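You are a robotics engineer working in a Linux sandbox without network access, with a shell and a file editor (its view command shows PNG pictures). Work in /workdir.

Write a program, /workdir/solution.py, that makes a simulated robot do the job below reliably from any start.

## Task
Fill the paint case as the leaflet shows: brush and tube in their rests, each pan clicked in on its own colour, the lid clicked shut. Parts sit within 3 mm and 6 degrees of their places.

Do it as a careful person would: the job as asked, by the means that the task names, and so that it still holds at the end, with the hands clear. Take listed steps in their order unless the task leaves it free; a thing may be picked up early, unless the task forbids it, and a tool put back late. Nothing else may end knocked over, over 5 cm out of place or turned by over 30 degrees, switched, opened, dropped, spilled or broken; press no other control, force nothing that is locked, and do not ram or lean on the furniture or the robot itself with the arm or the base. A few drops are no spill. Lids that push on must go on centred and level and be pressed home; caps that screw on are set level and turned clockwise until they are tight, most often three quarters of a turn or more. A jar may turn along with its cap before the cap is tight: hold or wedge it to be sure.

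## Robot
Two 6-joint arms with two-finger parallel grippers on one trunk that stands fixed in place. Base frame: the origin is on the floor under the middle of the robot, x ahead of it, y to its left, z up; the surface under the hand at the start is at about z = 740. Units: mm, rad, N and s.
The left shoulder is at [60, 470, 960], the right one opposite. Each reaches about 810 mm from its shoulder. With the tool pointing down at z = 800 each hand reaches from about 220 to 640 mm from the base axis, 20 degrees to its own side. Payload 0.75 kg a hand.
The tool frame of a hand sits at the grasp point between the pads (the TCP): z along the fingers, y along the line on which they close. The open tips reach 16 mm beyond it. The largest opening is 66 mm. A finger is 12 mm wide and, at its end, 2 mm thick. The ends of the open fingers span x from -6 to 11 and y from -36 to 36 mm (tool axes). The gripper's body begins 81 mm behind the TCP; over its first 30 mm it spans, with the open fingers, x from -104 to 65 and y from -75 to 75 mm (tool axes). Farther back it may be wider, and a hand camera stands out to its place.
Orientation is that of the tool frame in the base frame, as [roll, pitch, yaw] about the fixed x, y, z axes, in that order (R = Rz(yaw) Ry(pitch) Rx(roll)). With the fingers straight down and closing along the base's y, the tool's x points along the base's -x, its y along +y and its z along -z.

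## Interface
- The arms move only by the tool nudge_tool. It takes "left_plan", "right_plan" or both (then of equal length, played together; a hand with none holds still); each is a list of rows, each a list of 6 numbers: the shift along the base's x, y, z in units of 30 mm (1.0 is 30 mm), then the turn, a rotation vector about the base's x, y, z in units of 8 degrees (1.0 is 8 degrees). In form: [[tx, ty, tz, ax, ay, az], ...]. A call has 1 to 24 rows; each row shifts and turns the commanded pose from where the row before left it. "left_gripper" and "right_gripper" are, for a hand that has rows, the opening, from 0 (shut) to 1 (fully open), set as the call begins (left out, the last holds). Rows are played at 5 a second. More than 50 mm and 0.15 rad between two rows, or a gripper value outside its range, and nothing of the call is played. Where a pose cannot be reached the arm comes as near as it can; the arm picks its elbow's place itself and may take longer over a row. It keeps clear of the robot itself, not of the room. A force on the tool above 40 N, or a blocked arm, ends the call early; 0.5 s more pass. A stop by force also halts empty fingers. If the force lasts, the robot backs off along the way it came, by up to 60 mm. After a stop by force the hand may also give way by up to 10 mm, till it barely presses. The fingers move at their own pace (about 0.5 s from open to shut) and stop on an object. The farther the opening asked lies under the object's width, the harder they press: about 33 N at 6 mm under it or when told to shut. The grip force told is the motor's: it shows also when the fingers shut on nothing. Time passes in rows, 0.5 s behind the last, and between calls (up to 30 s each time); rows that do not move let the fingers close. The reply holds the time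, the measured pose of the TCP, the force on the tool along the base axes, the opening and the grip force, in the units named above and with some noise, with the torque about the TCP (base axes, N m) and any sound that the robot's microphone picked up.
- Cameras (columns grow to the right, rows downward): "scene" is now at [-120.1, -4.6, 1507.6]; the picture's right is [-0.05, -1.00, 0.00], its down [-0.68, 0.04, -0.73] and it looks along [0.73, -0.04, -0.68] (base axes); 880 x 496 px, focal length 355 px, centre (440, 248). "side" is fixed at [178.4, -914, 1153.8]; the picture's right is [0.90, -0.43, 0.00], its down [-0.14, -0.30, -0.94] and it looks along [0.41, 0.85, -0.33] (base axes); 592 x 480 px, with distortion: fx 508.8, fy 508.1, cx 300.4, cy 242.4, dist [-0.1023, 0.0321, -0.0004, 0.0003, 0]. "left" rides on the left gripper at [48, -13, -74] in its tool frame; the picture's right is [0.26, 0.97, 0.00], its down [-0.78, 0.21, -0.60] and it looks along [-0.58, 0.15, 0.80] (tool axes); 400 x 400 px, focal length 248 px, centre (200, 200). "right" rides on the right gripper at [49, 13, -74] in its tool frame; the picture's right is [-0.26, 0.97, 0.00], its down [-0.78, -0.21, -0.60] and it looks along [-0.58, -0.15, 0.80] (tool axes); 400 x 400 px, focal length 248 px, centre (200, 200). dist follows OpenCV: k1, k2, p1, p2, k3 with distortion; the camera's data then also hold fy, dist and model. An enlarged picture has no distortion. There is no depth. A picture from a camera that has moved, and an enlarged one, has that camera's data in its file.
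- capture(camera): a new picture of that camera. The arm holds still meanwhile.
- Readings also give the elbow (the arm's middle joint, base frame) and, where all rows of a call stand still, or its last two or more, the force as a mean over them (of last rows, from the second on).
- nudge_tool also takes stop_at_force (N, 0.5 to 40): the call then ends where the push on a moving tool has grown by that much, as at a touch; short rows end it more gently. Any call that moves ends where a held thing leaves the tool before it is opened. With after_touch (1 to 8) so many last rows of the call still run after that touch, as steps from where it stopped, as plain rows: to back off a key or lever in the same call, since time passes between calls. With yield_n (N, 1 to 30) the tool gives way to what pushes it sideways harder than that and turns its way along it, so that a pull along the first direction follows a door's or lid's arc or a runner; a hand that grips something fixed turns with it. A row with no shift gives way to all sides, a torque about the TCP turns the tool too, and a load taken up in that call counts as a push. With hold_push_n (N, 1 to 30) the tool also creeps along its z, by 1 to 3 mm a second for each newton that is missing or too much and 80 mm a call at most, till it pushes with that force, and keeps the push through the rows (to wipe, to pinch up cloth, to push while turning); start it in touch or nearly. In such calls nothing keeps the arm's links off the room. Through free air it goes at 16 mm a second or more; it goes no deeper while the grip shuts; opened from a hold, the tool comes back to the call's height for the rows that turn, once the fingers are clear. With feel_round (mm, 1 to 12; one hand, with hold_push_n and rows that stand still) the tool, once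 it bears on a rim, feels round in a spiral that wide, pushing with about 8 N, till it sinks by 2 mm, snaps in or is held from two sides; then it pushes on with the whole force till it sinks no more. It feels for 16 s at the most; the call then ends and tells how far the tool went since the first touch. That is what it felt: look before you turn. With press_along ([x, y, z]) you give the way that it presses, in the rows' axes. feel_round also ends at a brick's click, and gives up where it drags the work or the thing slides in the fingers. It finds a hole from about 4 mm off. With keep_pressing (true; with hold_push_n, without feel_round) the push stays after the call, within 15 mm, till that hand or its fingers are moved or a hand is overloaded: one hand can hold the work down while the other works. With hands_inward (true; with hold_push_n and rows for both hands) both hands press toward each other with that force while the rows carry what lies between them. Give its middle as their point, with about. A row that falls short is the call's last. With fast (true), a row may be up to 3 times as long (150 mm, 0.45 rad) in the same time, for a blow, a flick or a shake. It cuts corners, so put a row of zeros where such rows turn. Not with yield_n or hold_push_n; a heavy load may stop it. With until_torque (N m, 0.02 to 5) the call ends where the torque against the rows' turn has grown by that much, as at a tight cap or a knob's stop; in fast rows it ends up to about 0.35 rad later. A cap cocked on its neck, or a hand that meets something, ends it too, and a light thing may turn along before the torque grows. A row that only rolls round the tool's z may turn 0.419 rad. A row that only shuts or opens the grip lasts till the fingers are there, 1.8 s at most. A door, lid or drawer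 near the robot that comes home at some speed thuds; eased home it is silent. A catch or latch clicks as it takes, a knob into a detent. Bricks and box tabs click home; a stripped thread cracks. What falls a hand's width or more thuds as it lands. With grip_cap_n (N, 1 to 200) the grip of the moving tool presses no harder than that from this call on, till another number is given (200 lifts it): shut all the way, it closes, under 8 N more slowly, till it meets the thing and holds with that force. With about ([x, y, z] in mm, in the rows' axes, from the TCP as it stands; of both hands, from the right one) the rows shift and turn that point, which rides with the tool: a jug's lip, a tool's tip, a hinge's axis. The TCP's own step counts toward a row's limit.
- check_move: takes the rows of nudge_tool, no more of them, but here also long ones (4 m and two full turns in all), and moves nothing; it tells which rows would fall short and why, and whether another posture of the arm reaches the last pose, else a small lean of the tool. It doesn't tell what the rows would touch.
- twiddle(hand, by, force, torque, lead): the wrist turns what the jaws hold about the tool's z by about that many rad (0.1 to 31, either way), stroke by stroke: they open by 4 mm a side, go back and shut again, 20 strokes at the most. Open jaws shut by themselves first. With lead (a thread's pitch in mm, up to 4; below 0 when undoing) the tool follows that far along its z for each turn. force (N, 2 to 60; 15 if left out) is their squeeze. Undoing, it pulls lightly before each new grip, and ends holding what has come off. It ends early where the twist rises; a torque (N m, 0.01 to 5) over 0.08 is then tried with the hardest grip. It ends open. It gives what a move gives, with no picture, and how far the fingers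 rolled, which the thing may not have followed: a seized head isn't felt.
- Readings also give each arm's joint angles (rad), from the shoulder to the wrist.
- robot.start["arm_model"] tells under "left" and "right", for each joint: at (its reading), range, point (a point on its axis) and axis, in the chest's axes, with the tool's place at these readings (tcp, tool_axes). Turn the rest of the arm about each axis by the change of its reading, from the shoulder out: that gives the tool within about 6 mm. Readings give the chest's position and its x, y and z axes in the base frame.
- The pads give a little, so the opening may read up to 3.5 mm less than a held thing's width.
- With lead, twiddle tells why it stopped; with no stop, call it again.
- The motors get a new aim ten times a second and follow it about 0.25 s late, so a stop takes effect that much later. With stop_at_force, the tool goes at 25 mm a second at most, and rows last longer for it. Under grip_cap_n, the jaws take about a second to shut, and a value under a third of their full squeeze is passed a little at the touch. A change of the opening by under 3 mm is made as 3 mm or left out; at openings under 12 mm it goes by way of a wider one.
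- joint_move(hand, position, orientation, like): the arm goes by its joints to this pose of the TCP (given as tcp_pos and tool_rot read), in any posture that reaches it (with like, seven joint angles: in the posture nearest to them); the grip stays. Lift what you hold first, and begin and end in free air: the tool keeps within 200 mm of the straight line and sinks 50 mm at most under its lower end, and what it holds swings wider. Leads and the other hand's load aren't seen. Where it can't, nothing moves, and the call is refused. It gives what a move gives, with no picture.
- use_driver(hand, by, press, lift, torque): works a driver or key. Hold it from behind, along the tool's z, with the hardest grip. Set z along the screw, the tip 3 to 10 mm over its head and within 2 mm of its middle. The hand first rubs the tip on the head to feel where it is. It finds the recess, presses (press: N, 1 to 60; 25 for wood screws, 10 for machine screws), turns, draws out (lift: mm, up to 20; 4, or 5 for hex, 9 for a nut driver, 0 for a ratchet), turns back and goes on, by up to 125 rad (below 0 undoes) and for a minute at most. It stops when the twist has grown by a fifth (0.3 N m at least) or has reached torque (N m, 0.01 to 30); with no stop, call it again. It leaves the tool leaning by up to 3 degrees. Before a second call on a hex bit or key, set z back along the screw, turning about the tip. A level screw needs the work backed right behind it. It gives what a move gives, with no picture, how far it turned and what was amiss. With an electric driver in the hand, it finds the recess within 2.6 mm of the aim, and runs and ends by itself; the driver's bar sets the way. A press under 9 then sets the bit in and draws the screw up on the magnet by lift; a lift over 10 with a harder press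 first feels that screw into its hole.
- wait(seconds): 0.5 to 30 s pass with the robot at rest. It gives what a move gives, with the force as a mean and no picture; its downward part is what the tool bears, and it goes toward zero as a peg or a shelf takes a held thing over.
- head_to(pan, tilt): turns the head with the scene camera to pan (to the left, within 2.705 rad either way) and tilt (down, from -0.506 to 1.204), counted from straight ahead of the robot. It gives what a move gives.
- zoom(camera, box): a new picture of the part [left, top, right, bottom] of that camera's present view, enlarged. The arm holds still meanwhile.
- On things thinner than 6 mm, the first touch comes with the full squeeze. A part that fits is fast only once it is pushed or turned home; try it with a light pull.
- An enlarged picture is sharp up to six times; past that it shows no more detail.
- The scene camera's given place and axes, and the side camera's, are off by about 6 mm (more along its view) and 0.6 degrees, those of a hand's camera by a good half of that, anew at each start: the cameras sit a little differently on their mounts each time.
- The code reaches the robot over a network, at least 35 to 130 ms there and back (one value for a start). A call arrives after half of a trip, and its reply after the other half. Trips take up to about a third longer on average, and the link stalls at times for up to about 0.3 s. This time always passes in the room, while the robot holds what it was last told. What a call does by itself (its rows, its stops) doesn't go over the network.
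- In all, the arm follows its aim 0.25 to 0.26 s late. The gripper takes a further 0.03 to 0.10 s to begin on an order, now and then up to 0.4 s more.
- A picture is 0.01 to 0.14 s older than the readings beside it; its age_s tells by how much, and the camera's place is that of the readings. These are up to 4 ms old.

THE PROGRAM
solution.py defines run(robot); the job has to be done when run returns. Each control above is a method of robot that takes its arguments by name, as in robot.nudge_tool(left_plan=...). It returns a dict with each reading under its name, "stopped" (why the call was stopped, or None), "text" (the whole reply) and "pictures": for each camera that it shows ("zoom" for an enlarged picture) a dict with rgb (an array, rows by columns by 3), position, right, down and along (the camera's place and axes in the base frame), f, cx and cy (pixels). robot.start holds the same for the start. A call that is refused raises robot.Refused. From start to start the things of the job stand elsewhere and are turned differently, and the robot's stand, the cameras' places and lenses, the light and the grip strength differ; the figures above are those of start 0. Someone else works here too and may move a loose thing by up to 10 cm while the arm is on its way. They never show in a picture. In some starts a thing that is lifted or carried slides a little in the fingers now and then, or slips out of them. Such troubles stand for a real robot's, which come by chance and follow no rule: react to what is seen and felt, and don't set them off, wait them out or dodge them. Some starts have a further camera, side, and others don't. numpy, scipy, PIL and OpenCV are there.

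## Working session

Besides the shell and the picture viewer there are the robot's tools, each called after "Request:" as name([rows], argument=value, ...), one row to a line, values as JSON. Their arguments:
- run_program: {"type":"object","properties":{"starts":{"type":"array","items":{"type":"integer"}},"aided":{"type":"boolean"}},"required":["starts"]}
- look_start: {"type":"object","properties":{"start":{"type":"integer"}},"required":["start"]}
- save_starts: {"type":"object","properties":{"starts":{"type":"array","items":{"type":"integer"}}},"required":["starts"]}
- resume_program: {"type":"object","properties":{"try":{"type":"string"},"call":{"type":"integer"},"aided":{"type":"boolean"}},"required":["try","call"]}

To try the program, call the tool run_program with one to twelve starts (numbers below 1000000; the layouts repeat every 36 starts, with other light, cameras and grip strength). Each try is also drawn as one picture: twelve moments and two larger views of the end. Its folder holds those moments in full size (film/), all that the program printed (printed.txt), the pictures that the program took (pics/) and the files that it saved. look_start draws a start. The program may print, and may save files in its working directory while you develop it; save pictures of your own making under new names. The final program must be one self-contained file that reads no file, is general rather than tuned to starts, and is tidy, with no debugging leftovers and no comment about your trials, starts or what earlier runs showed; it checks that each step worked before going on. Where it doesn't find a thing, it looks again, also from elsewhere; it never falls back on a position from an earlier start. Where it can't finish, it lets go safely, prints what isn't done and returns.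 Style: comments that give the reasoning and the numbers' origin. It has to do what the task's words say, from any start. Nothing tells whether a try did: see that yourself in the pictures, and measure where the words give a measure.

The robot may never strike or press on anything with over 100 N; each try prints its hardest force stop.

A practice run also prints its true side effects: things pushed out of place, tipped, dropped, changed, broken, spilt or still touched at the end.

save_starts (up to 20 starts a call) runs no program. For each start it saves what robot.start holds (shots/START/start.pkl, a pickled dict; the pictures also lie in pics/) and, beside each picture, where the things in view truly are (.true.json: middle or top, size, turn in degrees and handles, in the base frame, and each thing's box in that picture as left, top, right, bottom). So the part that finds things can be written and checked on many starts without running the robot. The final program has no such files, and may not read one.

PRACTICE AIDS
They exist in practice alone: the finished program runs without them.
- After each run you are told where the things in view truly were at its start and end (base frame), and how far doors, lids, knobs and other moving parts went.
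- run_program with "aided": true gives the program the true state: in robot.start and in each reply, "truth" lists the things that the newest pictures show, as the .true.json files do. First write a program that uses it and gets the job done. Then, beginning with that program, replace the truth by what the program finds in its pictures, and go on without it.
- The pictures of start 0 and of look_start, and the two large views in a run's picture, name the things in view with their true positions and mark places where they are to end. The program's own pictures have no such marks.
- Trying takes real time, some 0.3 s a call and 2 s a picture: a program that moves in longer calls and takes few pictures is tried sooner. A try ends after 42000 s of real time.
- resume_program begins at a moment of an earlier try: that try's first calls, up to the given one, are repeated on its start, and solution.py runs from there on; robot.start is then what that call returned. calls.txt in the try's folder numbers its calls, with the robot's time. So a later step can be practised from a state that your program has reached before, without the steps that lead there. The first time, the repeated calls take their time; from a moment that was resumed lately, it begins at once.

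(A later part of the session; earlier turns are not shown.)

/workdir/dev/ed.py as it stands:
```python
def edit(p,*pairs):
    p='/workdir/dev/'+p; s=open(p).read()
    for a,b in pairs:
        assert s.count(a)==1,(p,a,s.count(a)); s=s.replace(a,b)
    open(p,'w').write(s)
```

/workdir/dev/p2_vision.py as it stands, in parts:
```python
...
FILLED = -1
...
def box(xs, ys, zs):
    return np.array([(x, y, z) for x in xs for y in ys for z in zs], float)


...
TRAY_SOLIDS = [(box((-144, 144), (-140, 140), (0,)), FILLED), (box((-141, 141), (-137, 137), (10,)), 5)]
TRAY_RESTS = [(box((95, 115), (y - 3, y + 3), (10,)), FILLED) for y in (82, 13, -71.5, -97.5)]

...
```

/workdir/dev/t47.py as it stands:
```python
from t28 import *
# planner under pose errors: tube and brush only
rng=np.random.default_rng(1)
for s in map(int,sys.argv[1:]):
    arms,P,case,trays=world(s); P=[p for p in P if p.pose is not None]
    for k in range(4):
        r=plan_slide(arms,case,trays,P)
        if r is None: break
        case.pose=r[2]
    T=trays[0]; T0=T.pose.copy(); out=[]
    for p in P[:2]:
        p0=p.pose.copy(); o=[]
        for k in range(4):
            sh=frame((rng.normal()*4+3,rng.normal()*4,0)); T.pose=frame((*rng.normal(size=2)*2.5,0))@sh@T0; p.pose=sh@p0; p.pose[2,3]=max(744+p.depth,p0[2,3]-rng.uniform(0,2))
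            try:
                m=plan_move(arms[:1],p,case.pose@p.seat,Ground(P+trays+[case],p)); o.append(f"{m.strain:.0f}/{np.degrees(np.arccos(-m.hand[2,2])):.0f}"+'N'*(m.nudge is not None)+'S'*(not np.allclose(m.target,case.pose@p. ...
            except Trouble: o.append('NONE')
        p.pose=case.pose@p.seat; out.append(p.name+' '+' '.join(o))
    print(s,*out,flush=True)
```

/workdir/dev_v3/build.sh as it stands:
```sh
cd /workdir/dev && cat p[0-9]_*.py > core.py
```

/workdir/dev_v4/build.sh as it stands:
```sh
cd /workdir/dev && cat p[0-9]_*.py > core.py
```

```bash
cd /workdir/dev; cat p5_job.py
```

```text
# ---------------------------------------------------------------- the job

# How far the six numbers of a pose may be off (mm, rad), for a thing that:
LEVEL = (10, 10, 0.1, 0.001, 0.001, 0.2)  # lies at a known height under the scene camera
LYING = (8, 8, 1.5, 0.004, 0.004, 0.05)  # has only been seen by the scene camera
KNOWN = (4, 4, 1.2, 0.004, 0.004, 0.03)  # has been seen or put there by a hand
ENDWISE = (0.7, 4, 1.5, 0.004, 0.004, 0.02)  # has just been measured along its length
FALLEN = (8, 8, 6, 0.15, 0.15, 0.1)  # may lie on top of something
HELD = (1.2, 0.4, 0.8, 0.005, 0.005, 0.005)  # is between the fingers
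SLID = (4, 0.4, 3, 0.005, 0.005, 0.005)  # has slid between them

# The job is given up after so many setbacks in a row, or after three moves for each of its pieces.
PATIENCE, MOVES = 8, 45


class Job:
    def __init__(self, robot):
        self.robot = robot
        self.arms = [Arm(robot, side) for side in ("left", "right")]
        self.eyes = {arm: Eye(arm) for arm in self.arms}
        self.pieces = all_pieces()
        self.case = Case(self.pieces)
        self.trays = []
        self.scene, self.boxes, self.scene_error = None, None, np.eye(4)
        self.sightings, self.places = [], []
        self.moves, self.setbacks = 0, 0

    def things(self):
        return self.trays + self.pieces + [self.case]

    def seat_of(self, piece):
        return self.case.pose @ piece.seat

    def use(self, arm):
        """One arm works at a time, the other waits out of its way."""
        for other in self.arms:
            if other is not arm:
                other.park()

    def look(self, arm):
        return self.eyes[arm].look(self.scene)

    # -- finding things

    def outside(self, points):
        return on_table(points) & ~self.case.covers(points)

    def in_case(self, piece):
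        return piece.pose is not None and self.case.covers(piece.pose[:3, 3])

    def survey(self):
        """Look at the whole table, in two enlarged halves, and find the case and all that is loose."""
        self.use(None)
        if self.boxes is None:
            self.robot.head_to(pan=0, tilt=0.8)
            view = mosaic([self.robot.capture(camera="scene")["pictures"]["scene"]])
            bottom, top = view.project(np.array([(215, 0, TABLE), (790, 0, TABLE + 40)]))[:, 1]
            width = (bottom - top) * 880 / 496
            self.boxes = [[int(left), int(top), int(left + width), int(bottom)]
                          for left in (view.centre[0] - width + 4, view.centre[0] - 4)]
        self.scene = scene = mosaic([self.robot.zoom(camera="scene", box=box)["pictures"]["zoom"]
                                     for box in self.boxes])
        scene.pose = self.scene_error @ scene.pose
        spots = np.stack(np.mgrid[240:700:10, -450:450:10, TABLE:TABLE + 1], -1)[:, :, 0]
        scene.white = np.nanmedian(scene.at(scene.project(spots)), axis=(0, 1))
        self.trays = scene.trays()
        self.place_case((scene.spot(self.case, on_table, LEVEL) or self.hunt(self.case, [on_table])).pose)
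        for piece in self.left():
            if piece.missed or not self.in_case(piece):
                seen = scene.spot(piece, self.outside, LEVEL)
                piece.pose = seen and seen.pose

    def hunt(self, thing, regions):
        """Look for a thing with the hands' cameras, over the case first and then all over the table."""
        spots = [] if self.case.pose is None else [self.case.pose @ flat(x, 0, 0) for x in (-60, 60)]
        spots += [flat(x, y, TABLE) for y in (300, 0, -300) for x in (570, 350)]
        views = []
        for spot in spots:
            arm = nearest(self.arms, spot)
            self.use(arm)
            arm.swing(self.viewpoint(arm, spot, 170), FULL_OPENING)
            views.append(self.look(arm))
            seen = views[-1].spot(thing, regions[0], LYING)
            if seen and seen.share > 0.75 and seen.count > 25:
                return seen
        for region in regions:
            found = [seen for seen in (view.spot(thing, region, LYING) for view in views) if seen]
            if found:
                return max(found, key=lambda seen: seen.share * min(seen.count, 50))
        raise Trouble(f"the {thing.name} is not to be seen")

    def viewpoint(self, arm, pose, distance, lean=5, spin=0, aside=0):
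        """A hand pose that shows a place above the fingers; it leans more where reach is short."""
        for more in range(0, 60, 3):
            axes = leaning(arm.bearing(pose[:3, 3]) + rad(aside), rad(lean + more), rad(spin))
            hand = frame(pose[:3, 3], axes) @ frame((0.2 * distance - 25, 0, -distance - more))
            if arm.room(arm.joints_for(hand)) > 0.07 and hand[2, 3] > TABLE + 60:
                return hand
        raise Trouble("a place is too far away to look at")

    def broadside(self, arm, pose):
        """A view from above that has a long piece across the picture, with both its ends in sight."""
        spin = wrap(2 * (arm.bearing(pose[:3, 3]) - yaw_of(pose)) + np.pi) / 2
        arm.swing(self.viewpoint(arm, pose, 90, spin=np.degrees(spin)), FULL_OPENING)
        return self.look(arm)

    def calibrate(self):
        """Both hands look at the case from several sides, which shows their joints' errors."""
        by_scene = inverse(self.scene_error) @ self.case.pose
        sightings, places = list(self.sightings), self.places + [(*by_scene[:2, 3], yaw_of(by_scene))]
        for arm in self.arms:
            self.use(arm)
            for way in (200, 5, 0, 0), (150, 25, 60, 15), (170, 15, -60, -15):
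                arm.swing(self.viewpoint(arm, self.case.pose, *way), FULL_OPENING)
                view = self.look(arm)
                seen = view.spot(self.case, lambda points: norm(points - self.case.pose[:3, 3], axis=1) < 190,
                                 (30, 30, 15, 0.1, 0.1, 0.1), reach=8)
                if seen and seen.share > 0.6 and seen.count > 60:
                    sightings.append((self.eyes[arm], arm.q, len(places) - 1,
                                      seen._replace(pose=inverse(view.pose) @ seen.pose)))
                    self.place_case(calibrate(list(self.eyes.values()), sightings, places)[0][-1])
        # Good views agree within twice their doubt; where that fails again and again, less has to do.
        if (len(sightings) < len(self.sightings) + 5
                or calibrate(list(self.eyes.values()), sightings, places)[1] > 2 + self.setbacks / 2):
            self.sightings, self.places = [], []
            raise Trouble("the hands' views of the case do not agree")
        self.sightings, self.places = sightings, places
        self.shift_loose(self.case.pose @ inverse(self.scene_error @ by_scene), self.case.pose, np.inf)
        self.scene_error = self.case.pose @ inverse(by_scene)

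    def shift_loose(self, change, middle, radius):
        """Where the scene camera is wrong about one thing, it is as wrong about its neighbours."""
        for thing in self.trays + self.left():
            if thing.pose is not None and not self.in_case(thing) and norm((thing.pose - middle)[:3, 3]) < radius:
                thing.pose = change @ thing.pose

    def place_case(self, pose):
        """What lies in the case moves with it."""
        for piece in self.pieces:
            if piece.seated:
                piece.pose = pose @ piece.seat
            elif self.in_case(piece):
                piece.pose = pose @ inverse(self.case.pose) @ piece.pose
        self.case.pose = pose

    def track_case(self, view):
        """Measure the case anew, unless the picture shows less than half a dot's worth of it."""
        seen = view.locate(self.case, self.case.pose, KNOWN)
        if seen.shown >= 30:
            if seen.share < 0.5:
                raise Trouble("the case is not where it was")
            self.place_case(seen.pose)

    def sunk(self, piece, pose):
        """How far a pose would put a piece into the floor under it."""
        floors = [thing.pose[2, 3] for thing in self.trays + [self.case] if thing.covers(pose[:3, 3])]
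        return max(0, max(floors + [TABLE]) + piece.depth - pose[2, 3])

    def sight(self, view, piece, expected, doubt, upset):
        """A piece's pose, or None. The freer fit is believed only if it explains much more of the outline."""
        seen = view.locate(piece, expected, doubt)
        if seen.share < 0.6:
            freer = view.locate(piece, expected, upset)
            if freer.share > seen.share + 0.2 and self.sunk(piece, freer.pose) < 3:
                seen = freer
        return seen.pose if seen.share > 0.4 and seen.count >= 25 else None

    def observe(self, view, piece, doubt):
        """Measure where a piece lies, and bring its surroundings into line with that."""
        pose = self.sight(view, piece, piece.pose, doubt, FALLEN)
        piece.missed = piece.missed + 1 if pose is None else 0
        if pose is None:
            raise Trouble(f"the {piece.name} is not where it was")
        shift = (pose - piece.pose)[:3, 3] * (1, 1, 0)
        if self.in_case(piece):
            view.hide(apply(pose, piece.body))
            self.track_case(view)
        elif norm(shift) < 10:
            self.shift_loose(frame(shift), pose, 300)
        piece.pose = raised(pose, self.sunk(piece, pose))

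    # -- the case

    def bring_case(self):
        """Drag the case by one of its plates to where both arms reach all its wells. Returns whether it did."""
        for drags in range(3):
            plan = plan_slide(self.arms, self.case, self.trays, self.pieces)
            if plan is None:
                return drags > 0
            arm, grip, goal = plan
            self.use(arm)
            arm.swing(backed(self.case.pose @ grip, 50), FULL_OPENING)
            self.track_case(self.look(arm))
            self.approach(arm, self.case.pose @ grip, 14)
            arm.grip(0)
            if not 0.8 < arm.width < 6:
                raise Trouble("the fingers missed the case's plate")
            start, angle = self.case.pose, difference(self.case.pose, goal)[5]
            shift = goal[:3, 3] - start[:3, 3]
            arm.follow([arm.joints_for(frame(t * shift) @ start @ flat(0, 0, 1, t * angle) @ grip)
                        for t in eased(int(max(norm(shift) / 10, abs(angle) / 0.05)) + 4)])
            self.place_case(goal)
            self.let_go(arm, 14)
            self.track_case(self.look(arm))
        return True

    # -- handling

    def approach(self, arm, hand, opening):
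        """Come in along the fingers, with a stop short of the thing to take out the last error."""
        arm.go(backed(hand, 16), opening=opening)
        arm.settle(backed(hand, 16), 1.5)
        arm.go(hand)
        miss = arm.settle(hand, 1.3)
        if miss[2] > 3 or norm(miss) > 5:
            raise Trouble("something is in the fingers' way")

    def let_go(self, arm, opening):
        arm.held = None
        arm.grip(min(opening, FULL_OPENING))
        arm.go(backed(arm.hand, 50))

    def plan(self, arms, piece):
        return plan_move(arms, piece, self.seat_of(piece), Ground(self.things(), piece))

    def reach_for(self, piece):
        """Bring a hand over the piece and look at it from near. Returns the move that suits it."""
        move = self.plan(self.arms, piece)
        arm = move.arm
        self.use(arm)
        if piece.long:
            self.observe(self.broadside(arm, piece.pose), piece, LYING)
            move = self.plan([arm], piece)
        arm.swing(backed(move.hand, 50), piece.width + 30)
        if piece.long and self.in_case(piece):
            # Its place in the case is known now, and the case shows better from here than the piece.
            self.track_case(self.look(arm))
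        else:
            self.observe(self.look(arm), piece, ENDWISE if piece.long else LYING)
        move = self.plan([arm], piece)
        if norm(difference(arm.hand, move.hand)[3:]) > 0.3:
            arm.swing(backed(move.hand, 50))
        return move

    def nudge(self, piece, move):
        """Sweep the shut fingertips over the rim, so that they take the piece along by its top."""
        arm, way = move.arm, move.nudge
        top = raised(piece.pose, piece.body[:, 2].max() - 2.5)[:3, 3]
        start, end = (frame(top + (far - piece.width / 2) * way, move.hand[:3, :3]) for far in (-6, NUDGE + 1))
        self.approach(arm, start, 0)
        arm.go(end, raised(end, 30))
        piece.pose = frame(NUDGE * way) @ piece.pose

    def pick(self, piece, move):
        arm = move.arm
        self.approach(arm, move.hand, move.opening)
        # The thin tube and the brush get a light grip.
        arm.grip(0, 200 if piece.clicks else 14)
        arm.piece = piece
        arm.held = frame(apply(inverse(arm.hand), move.hand[:3, 3]) * (1, 0, 1)) @ inverse(move.grasp)
        if not arm.holds():
            raise Trouble(f"the fingers missed the {piece.name}")

    def carry(self, arm, target):
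        """Take the piece over a target, low, so that it doesn't fall far if it slips.

        Returns the target in that turn, of those that leave the piece the same, which suits the arm best.
        """
        piece, here = arm.piece, arm.hand @ arm.held
        ground = Ground(self.things(), piece)
        height = max(ground.highest(here, target, piece.length + 30), CASE_FLOOR + 14) + 12 + piece.depth
        up = raised(arm.hand, height - here[2, 3])
        # With the grasp as it came out, the fingers may have to brush something on their way down.
        for lift in 0, 12:
            for _, hand in ranked(arm, piece, raised(target, lift), inverse(arm.held), ground,
                                  piece.width + LOOSE, 0.03):
                for long_way in False, True:
                    path = arm.line(up, raised(hand, height - lift - target[2, 3]), long_way)
                    if arm.room(path) > -0.02:
                        arm.follow(np.vstack([arm.line(arm.hand, up), path]))
                        if not arm.holds():
                            raise Trouble(f"the {piece.name} has slipped out")
                        return raised(hand @ arm.held, -lift)
        raise Trouble(f"there is no way to carry the {piece.name}")

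    def set_down(self, arm, target):
        piece = arm.piece
        arm.go(raised(self.carry(arm, target) @ inverse(arm.held), 1))
        piece.pose, piece.level = target, target[2, 3]
        self.let_go(arm, piece.width + LOOSE)

    def aim(self, arm):
        """Bring the piece over its seat, where one picture shows both. Returns the hand pose that seats it."""
        piece, seat = arm.piece, self.seat_of(arm.piece)
        same = inverse(seat) @ self.carry(arm, seat)
        view = self.look(arm)
        if piece.name in WELLS:
            # The dot under the pan has its colour, and would pass for a part of it.
            view.hide(apply(seat, drum(12, -7)))
        # A long piece is seen end on here, which tells less than the look before the grip did.
        if not piece.long:
            pose = self.sight(view, piece, arm.hand @ arm.held, HELD, SLID)
            if pose is not None:
                arm.held = inverse(arm.hand) @ pose
        view.hide(apply(arm.hand @ arm.held, piece.body))
        self.track_case(view)
        return self.seat_of(piece) @ same @ inverse(arm.held)

    def lower(self, arm, hand):
        """Set the piece lightly into its seat. Returns whether it went in.

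        Before its click a piece waits up to 2 mm over its seat; on the rim it is 4.5 mm over it.
        """
        arm.go(raised(hand, 9))
        arm.settle(raised(hand, 9), 0.9)
        if arm.piece.long:
            # Little guides a long piece, and a press would draw it aside: it is let go just over its place.
            over = raised(hand, 0.5 + arm.piece.clicks)
            arm.go(over)
            return arm.settle(over, 0.9)[2] < 3
        arm.go(raised(hand, 2))
        for force in 3, 7:
            arm.press(hand, force)
        height = arm.hand[2, 3] - hand[2, 3]
        arm.follow([arm.q])
        return height < 3.3 or arm.piece.seated

    def inspect(self, arm, piece):
        """How far a piece lies from its seat, as a share of the 3 mm and 6 degrees that are allowed."""
        self.observe(self.broadside(arm, piece.pose) if piece.long else self.look(arm), piece, KNOWN)
        miss = difference(self.seat_of(piece), piece.pose)
        return max(norm(miss[:2]) / 3, norm(miss[4:]) / rad(6) if piece.long else 0)

    def push(self, arm, piece, axes):
        """Press a piece home with the shut fingertips; in a grip it would slide before it clicks."""
        top = raised(self.seat_of(piece), piece.body[:, 2].max())[:3, 3]
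        # Leaning fingers touch with their lower corner.
        hand = frame(top, axes) @ frame((4.8 * np.tanh(axes[2, 0] / 0.1), 0, 0))
        arm.swing(raised(hand, 10), 0)
        arm.settle(raised(hand, 10), 2)
        arm.go(raised(hand, 2))
        # In small steps, so as to stop at the click. A push fit takes up to about 25 N.
        for force in range(8, 33, 3):
            on_rim = force > 23 and arm.hand[2, 3] > hand[2, 3] + 3
            if not piece.seated and not on_rim:
                arm.press(hand, force)
        arm.go(raised(arm.hand, 25))

    def put_in(self, piece):
        """Move a piece into the case, or to a place from which it can go there.

        A piece that ends up askew, or doesn't click, stays unseated and is picked up again.
        """
        if piece.pose is None or piece.missed > 1:
            piece.pose = self.hunt(piece, [self.outside, on_table]).pose
        move = self.reach_for(piece)
        arm = move.arm
        if move.nudge is not None:
            return self.nudge(piece, move)
        self.pick(piece, move)
        if not np.allclose(move.target, self.seat_of(piece)):
            return self.set_down(arm, move.target)
        any(self.lower(arm, self.aim(arm)) for _ in range(3))
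        axes = arm.hand[:3, :3]
        piece.pose = raised(self.seat_of(piece), 1.5 * piece.clicks)
        self.let_go(arm, piece.width + LOOSE)
        if not piece.clicks:
            piece.seated = self.inspect(arm, piece) < 0.55
        elif not piece.seated and self.inspect(arm, piece) < (0.6 if piece.long else 0.9):
            self.push(arm, piece, axes)

    def empty_hands(self):
        """Lay a loose piece back where it came from, let go of anything else, and draw back."""
        for arm in self.arms:
            try:
                if arm.holds() and not arm.piece.seated:
                    arm.go(raised(arm.hand, 20))
                    arm.jump(arm.lead(arm.q))
                    self.set_down(arm, arm.piece.pose)
                elif arm.command is not None and not arm.parked:
                    self.let_go(arm, arm.width + LOOSE)
            finally:
                arm.held = None

    # -- the whole job

    def get_ready(self):
        self.empty_hands()
        self.survey()
        if self.setbacks == PATIENCE // 2:
            self.sightings, self.places = [], []
        if not self.sightings:
            for eye in self.eyes.values():
                eye.find_fingers()
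            self.calibrate()
        if self.bring_case():
            self.survey()
            self.calibrate()

    def fill(self):
        """Put the pieces in, in the leaflet's order."""
        while self.left() and self.moves < MOVES:
            self.moves += 1
            piece = self.left()[0]
            if piece.name != "lid" or self.in_case(piece) or self.sticks_in_place():
                self.put_in(piece)
            if piece.seated:
                self.setbacks = 0

    def left(self):
        return [piece for piece in self.pieces if not piece.seated]

    def sticks_in_place(self):
        """The last chance to see whether the tube or the brush has been knocked."""
        arm = nearest(self.arms, self.case.pose)
        self.use(arm)
        for piece in self.pieces[:2]:
            piece.seated = self.inspect(arm, piece) < 0.7
        return all(piece.seated for piece in self.pieces[:2])

    def finish(self):
        self.empty_hands()
        self.use(None)

    def attempt(self, *steps):
        try:
            for step in steps:
                step()
            return True
        except (Trouble, self.robot.Refused) as trouble:
            print(f"Setback: {trouble}.")
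            self.setbacks += 1
            return False

    def run(self):
        while self.setbacks < PATIENCE and not self.attempt(self.get_ready, self.fill):
            pass
        any(self.attempt(self.finish) for _ in range(3))
        left = [piece.name for piece in self.left()]
        print("Not in place: " + ", ".join(left) + "." if left else "The case is filled and shut.")


def run(robot):
    Job(robot).run()
```

```bash
cd /workdir/dev; cat ed.py; python - <<'E'
from ed import edit
edit('p2_vision.py',("TRAY_RESTS = [(box((95, 115), (y - 3, y + 3), (10,)), FILLED)","TRAY_RESTS = [(box((95, 115), (y - 1, y + 1), (10,)), FILLED)"))
E
sh build.sh; time python t47.py 5 6 18 21 22 23 25 28 29 34 16 2 2>&1 | tail -20
```

```text
def edit(p,*pairs):
    p='/workdir/dev/'+p; s=open(p).read()
    for a,b in pairs:
        assert s.count(a)==1,(p,a,s.count(a)); s=s.replace(a,b)
    open(p,'w').write(s)
5 tube 13/17 8/22 9/22 11/18 brush 6/9 5/10 4/5 3/11
6 tube 20/28 19/28 13/28 16/32 brush 6/16 8/21 5/16 7/16
18 tube 26/21 11/25 11/21 13/25 brush 5/9 3/16 4/9 3/9
21 tube 32/36S 11/21 12/17 13/18 brush 4/5 3/11 3/5 7/11
22 tube 16/29 17/25 15/28 14/29 brush 2/16 5/9 5/16 7/21
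23 tube 14/25 11/25 17/28 16/25 brush 8/10 5/10 8/10 5/10
25 tube 8/22 10/18 9/18 10/14 brush 3/9 3/9 6/9 2/9
28 tube 26/31 18/32 22/32 23/31 brush 15/20 12/20 13/22 10/22
29 tube 5/11 7/16 6/11 5/11 brush 2/0 3/0 2/5 1/5
34 tube 4/16 6/16 3/16 11/9 brush 2/5 2/0 2/0 3/0
16 tube 33/15N 24/15N 25/15N 27/21 brush 2/5 3/5 5/5 3/5
2 tube 11/25 11/25 11/25 11/25 brush 8/13 5/21 9/18 5/21
real	1m23.032s
user	1m21.892s
sys	0m0.794s
```

```bash
cd /workdir/dev; cat harness.py; cat ../solution.py
```

```text
"""Dev only: logs what the job does without touching its code."""
import sys,time,pickle,traceback,os,re,builtins
sys.path.insert(0,'/workdir/dev')
import core
from core import *
np.set_printoptions(precision=1,suppress=True,linewidth=200)
NAMES={'tube':'paint tube','brush':'short brush','lid':'case lid','case':'paint case'}
LOG=open('log.txt','w'); JL=open('joints.txt','w'); S={'truth':{},'all':{},'n':0,'t':0,'k':0,'job':None,'brief':[]}
def log(*a): print(S['n'],*a,file=LOG,flush=True)
def brief(*a): S['brief'].append(' '.join(map(str,a))); log('##',*a)
def truth(name,key='truth'): return S[key].get(NAMES.get(name,name+' paint pan'))
class Spy:
    def __init__(s,r): s._r=r; s.start=r.start; s.Refused=r.Refused
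    def __getattr__(s,k):
        def f(**kw):
            S['n']+=1; o=getattr(s._r,k)(**kw); S['t']=o.get('time_s',S['t'])
            if o.get('truth'): S['truth']={t['name']:t for t in o['truth']}; S['all'].update(S['truth'])
            snd=[l for l in o['text'].split('\n') if re.search('sound|click|thud|heard|short|felt|left the',l,re.I)]
            if (snd and k!='check_move') or o.get('stopped'): log('   REPLY',k,o.get('stopped'),snd)
            if any(re.search('thud|pop',l) for l in snd): brief('SOUND',S['n'],snd)
            return o
        return f
def draw(im,V,t,pose,z,col):
    for c,_ in t.parts: cv2.polylines(im,[(cv2.convexHull(V.project(apply(pose,c)).astype(np.float32))*z*16-8).astype(np.int32)],True,col,1,cv2.LINE_AA,4)
def hook(cls,name,after=None,before=None):
    f=getattr(cls,name)
    def g(*a,**k):
        if before: before(*a,**k)
        r=f(*a,**k)
        if after: after(r,*a,**k)
        return r
    setattr(cls,name,g)
def located(r,V,t,exp,doubt,*a,**k):
    tr=truth(t.name); d=difference(exp,r.pose); kind=[n for n in 'LEVEL LYING KNOWN ENDWISE FALLEN HELD SLID'.split() if getattr(core,n) is doubt]
    log(' locate',t.name,*kind,f'share {r.share:.2f} n {r.count} moved',d[:3],np.degrees(d[3:]),'at',r.pose[:3,3],round(np.degrees(yaw_of(r.pose)),1),'true',tr and (tr['centre'],tr['yaw'],tr['tilt']))
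    os.makedirs('ov',exist_ok=True)
    if kind!=['FALLEN'] and kind!=['SLID']: pickle.dump((V.pose,V.white,V.f,V.centre,exp,tr,t.parts,S['job'].case.pose,doubt),open(f"ov/{S['n']:03d}_{t.name}.pkl",'wb')); cv2.imwrite(f"ov/{S['n']:03d}_{t.name}.png",np.nan_to_num(V.rgb,nan=0)[...,::-1].astype(np.uint8))
    z=2 if V.rgb.shape[1]<500 else 1
    im=cv2.resize(np.nan_to_num(V.rgb,nan=128)[...,::-1].astype(np.uint8),None,fx=z,fy=z); draw(im,V,t,r.pose,z,(255,0,255)); cv2.imwrite(f"ov/{S['n']:03d}_{t.name}_{''.join(kind)}.jpg",im)
def surveyed(r,J):
    log('== survey',{t.name:None if t.pose is None else t.pose[:2,3].round().astype(int).tolist() for t in J.things() if not getattr(t,'seated',0)})
    log('   off',{t.name:round(norm(t.pose[:2,3]-truth(t.name,'all')['centre'][:2])) for t in J.things() if t.pose is not None and truth(t.name,'all') and not getattr(t,'seated',0)})
def true_miss(p):
    c,t=truth('case','all'),truth(p.name,'all')
    if c and t: return apply(inverse(flat(*c['centre'][:2],746,rad(c['yaw']))@p.seat),np.array(t['centre'],float))-(0,0,19*(p.name=='lid')),t['tilt']
def verdict(R,J):
    R.capture(camera='scene'); c=truth('case','all')
    if not c: return
    C=flat(*c['centre'][:2],746,rad(c['yaw'])); bad=[]; rods=[]
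    for p in J.pieces:
        t=truth(p.name,'all'); d=apply(inverse(C@p.seat),np.array(t['centre'],float))-(0,0,19*(p.name=='lid'))
        if not p.clicks: rods.append(f"{p.name} {d} {wrap(rad(t['yaw']-c['yaw']))*57.3:.0f}")
        if norm(d[:2])>3 or abs(d[2])>(1 if p.name!='lid' else .6): bad.append(f"{p.name} {d}")
    S['brief'].insert(0,f"VERDICT {bad or 'ok'} {rods}"); log(S['brief'][0])
def install():
    hook(View,'locate',located)
    hook(View,'spot',lambda r,V,t,*a,**k:V.rgb.shape[1]<500 and log(' spot',t.name,f"score {S.get('score',0):.2f}",r and (r.pose[:3,3],round(r.share,2),int(r.count)),(truth(t.name) or {}).get('centre')))
    hook(Arm,'settle',lambda r,A,h,w:log(' settle',A.side,f'{norm(r):.1f}',A.hand[:3,3]-h[:3,3],'F',A.force if hasattr(A,'force') else '','lean',round(np.degrees(np.arccos(-h[2,2]))),'at',h[:3,3]))
    hook(Arm,'take',lambda r,A,o:setattr(A,'force',np.array(o[A.side+'_ft_force'])))
    hook(Arm,'press',lambda r,A,h,f:log('  press',f,A.hand[:3,3]-h[:3,3],A.force,A.width))
    hook(Arm,'grip',lambda r,A,o,*a,**k:log(' grip',A.side,o,'->',A.width,'F',A.force))
    hook(core,'calibrate',lambda r,E,*a:log(' calib',round(r[1],1),[e.arm.errors*1e3 for e in E],r[0][-1][:2,3],(truth('case') or {}).get('centre')))
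    hook(core,'plan_slide',lambda r,*a:log(' slide',r and (r[0].side,r[1][:3,3],r[2][:3,3],round(np.degrees(yaw_of(r[2]))))))
    hook(core,'plan_move',lambda r,*a:log(' move',r.arm.side,round(r.strain,1),r.opening,r.nudge,r.target[:3,3]))
    hook(Job,'put_in',before=lambda J,p:log('== put_in',p.name,'t',S['t']))
    hook(Job,'lower',lambda r,J,A,h:log(' lower',A.piece.name,r,A.hand[:3,3]-h[:3,3],A.force))
    hook(Job,'inspect',lambda r,J,A,p:log(' inspect',p.name,f'{r:.2f}','miss',difference(J.seat_of(p),p.pose)[:3],'true',true_miss(p)))
    hook(Job,'push',lambda r,J,A,p,a:log(' push',p.name,p.seated))
    hook(Arm,'follow',lambda r,A,p,*a:norm(A.hand[:3,3]-A.hand_at(p[-1])[:3,3])>5 and log(' FAR',A.side,A.hand[:3,3]-A.hand_at(p[-1])[:3,3],'room',round(A.room(p[-1]),2),A.force))
    def fb(A,p,*a): S['q0']=A.q.copy(); S['hd']=np.sign(p[-1]-(p[-2] if len(p)>1 else A.q))
    hook(Arm,'follow',lambda r,A,p,*a:print(S['n'],A.side,len(p),*np.round(p[-1],4),*np.round((p[-1]-S['q0'])*1e3,1),*np.round((A.q-p[-1])*1e3,1),*S['hd'],int(A.held is not None),*np.round(A.trim*1e3,1) if hasattr(A,'trim') else [],file=JL,flush=True),fb)
    hook(Job,'survey',surveyed)
    def searched(r,V,t,al):
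        S['score']=r[1]
        if V.rgb.shape[1]<500 and S.get('hunting'):
            log(' search',t.name,f'{r[1]:.2f}',r[0][:3,3]); os.makedirs('ov',exist_ok=True); pickle.dump((V.rgb.astype(np.float16),V.pose,V.white,V.f,V.centre,t.name,S['all'],S['job'].case.pose,[p.seated for p in S['job'].pieces]),open(f"ov/{S['n']:03d}.hunt",'wb'))
    hook(View,'search',searched)
    hook(Job,'hunt',lambda r,*a:S.update(hunting=0),lambda *a:S.update(hunting=1))
    hook(Eye,'find_fingers',lambda r,E:log(' fingers',E.arm.side,difference(inverse(TIP)@E.told@E.fingers.pose,np.eye(4))[:3],round(E.fingers.share,2)))
    core.print=lambda m:brief(S['n'],m)
def main(robot,body=None):
    install(); t0=time.time(); R=Spy(robot)
    try:
        S['job']=J=Job(R); (body or Job.run)(J); verdict(R,J)
    except Exception: log(traceback.format_exc()); brief('EXC',traceback.format_exc()[-300:])
    print(*S['brief'][:14],f"calls {S['n']} sim {S['t']:.0f}s real {time.time()-t0:.0f}s",sep='\n')
import sys; sys.path.insert(0,'/workdir/dev')
from harness import *
def run(robot): main(robot)
```

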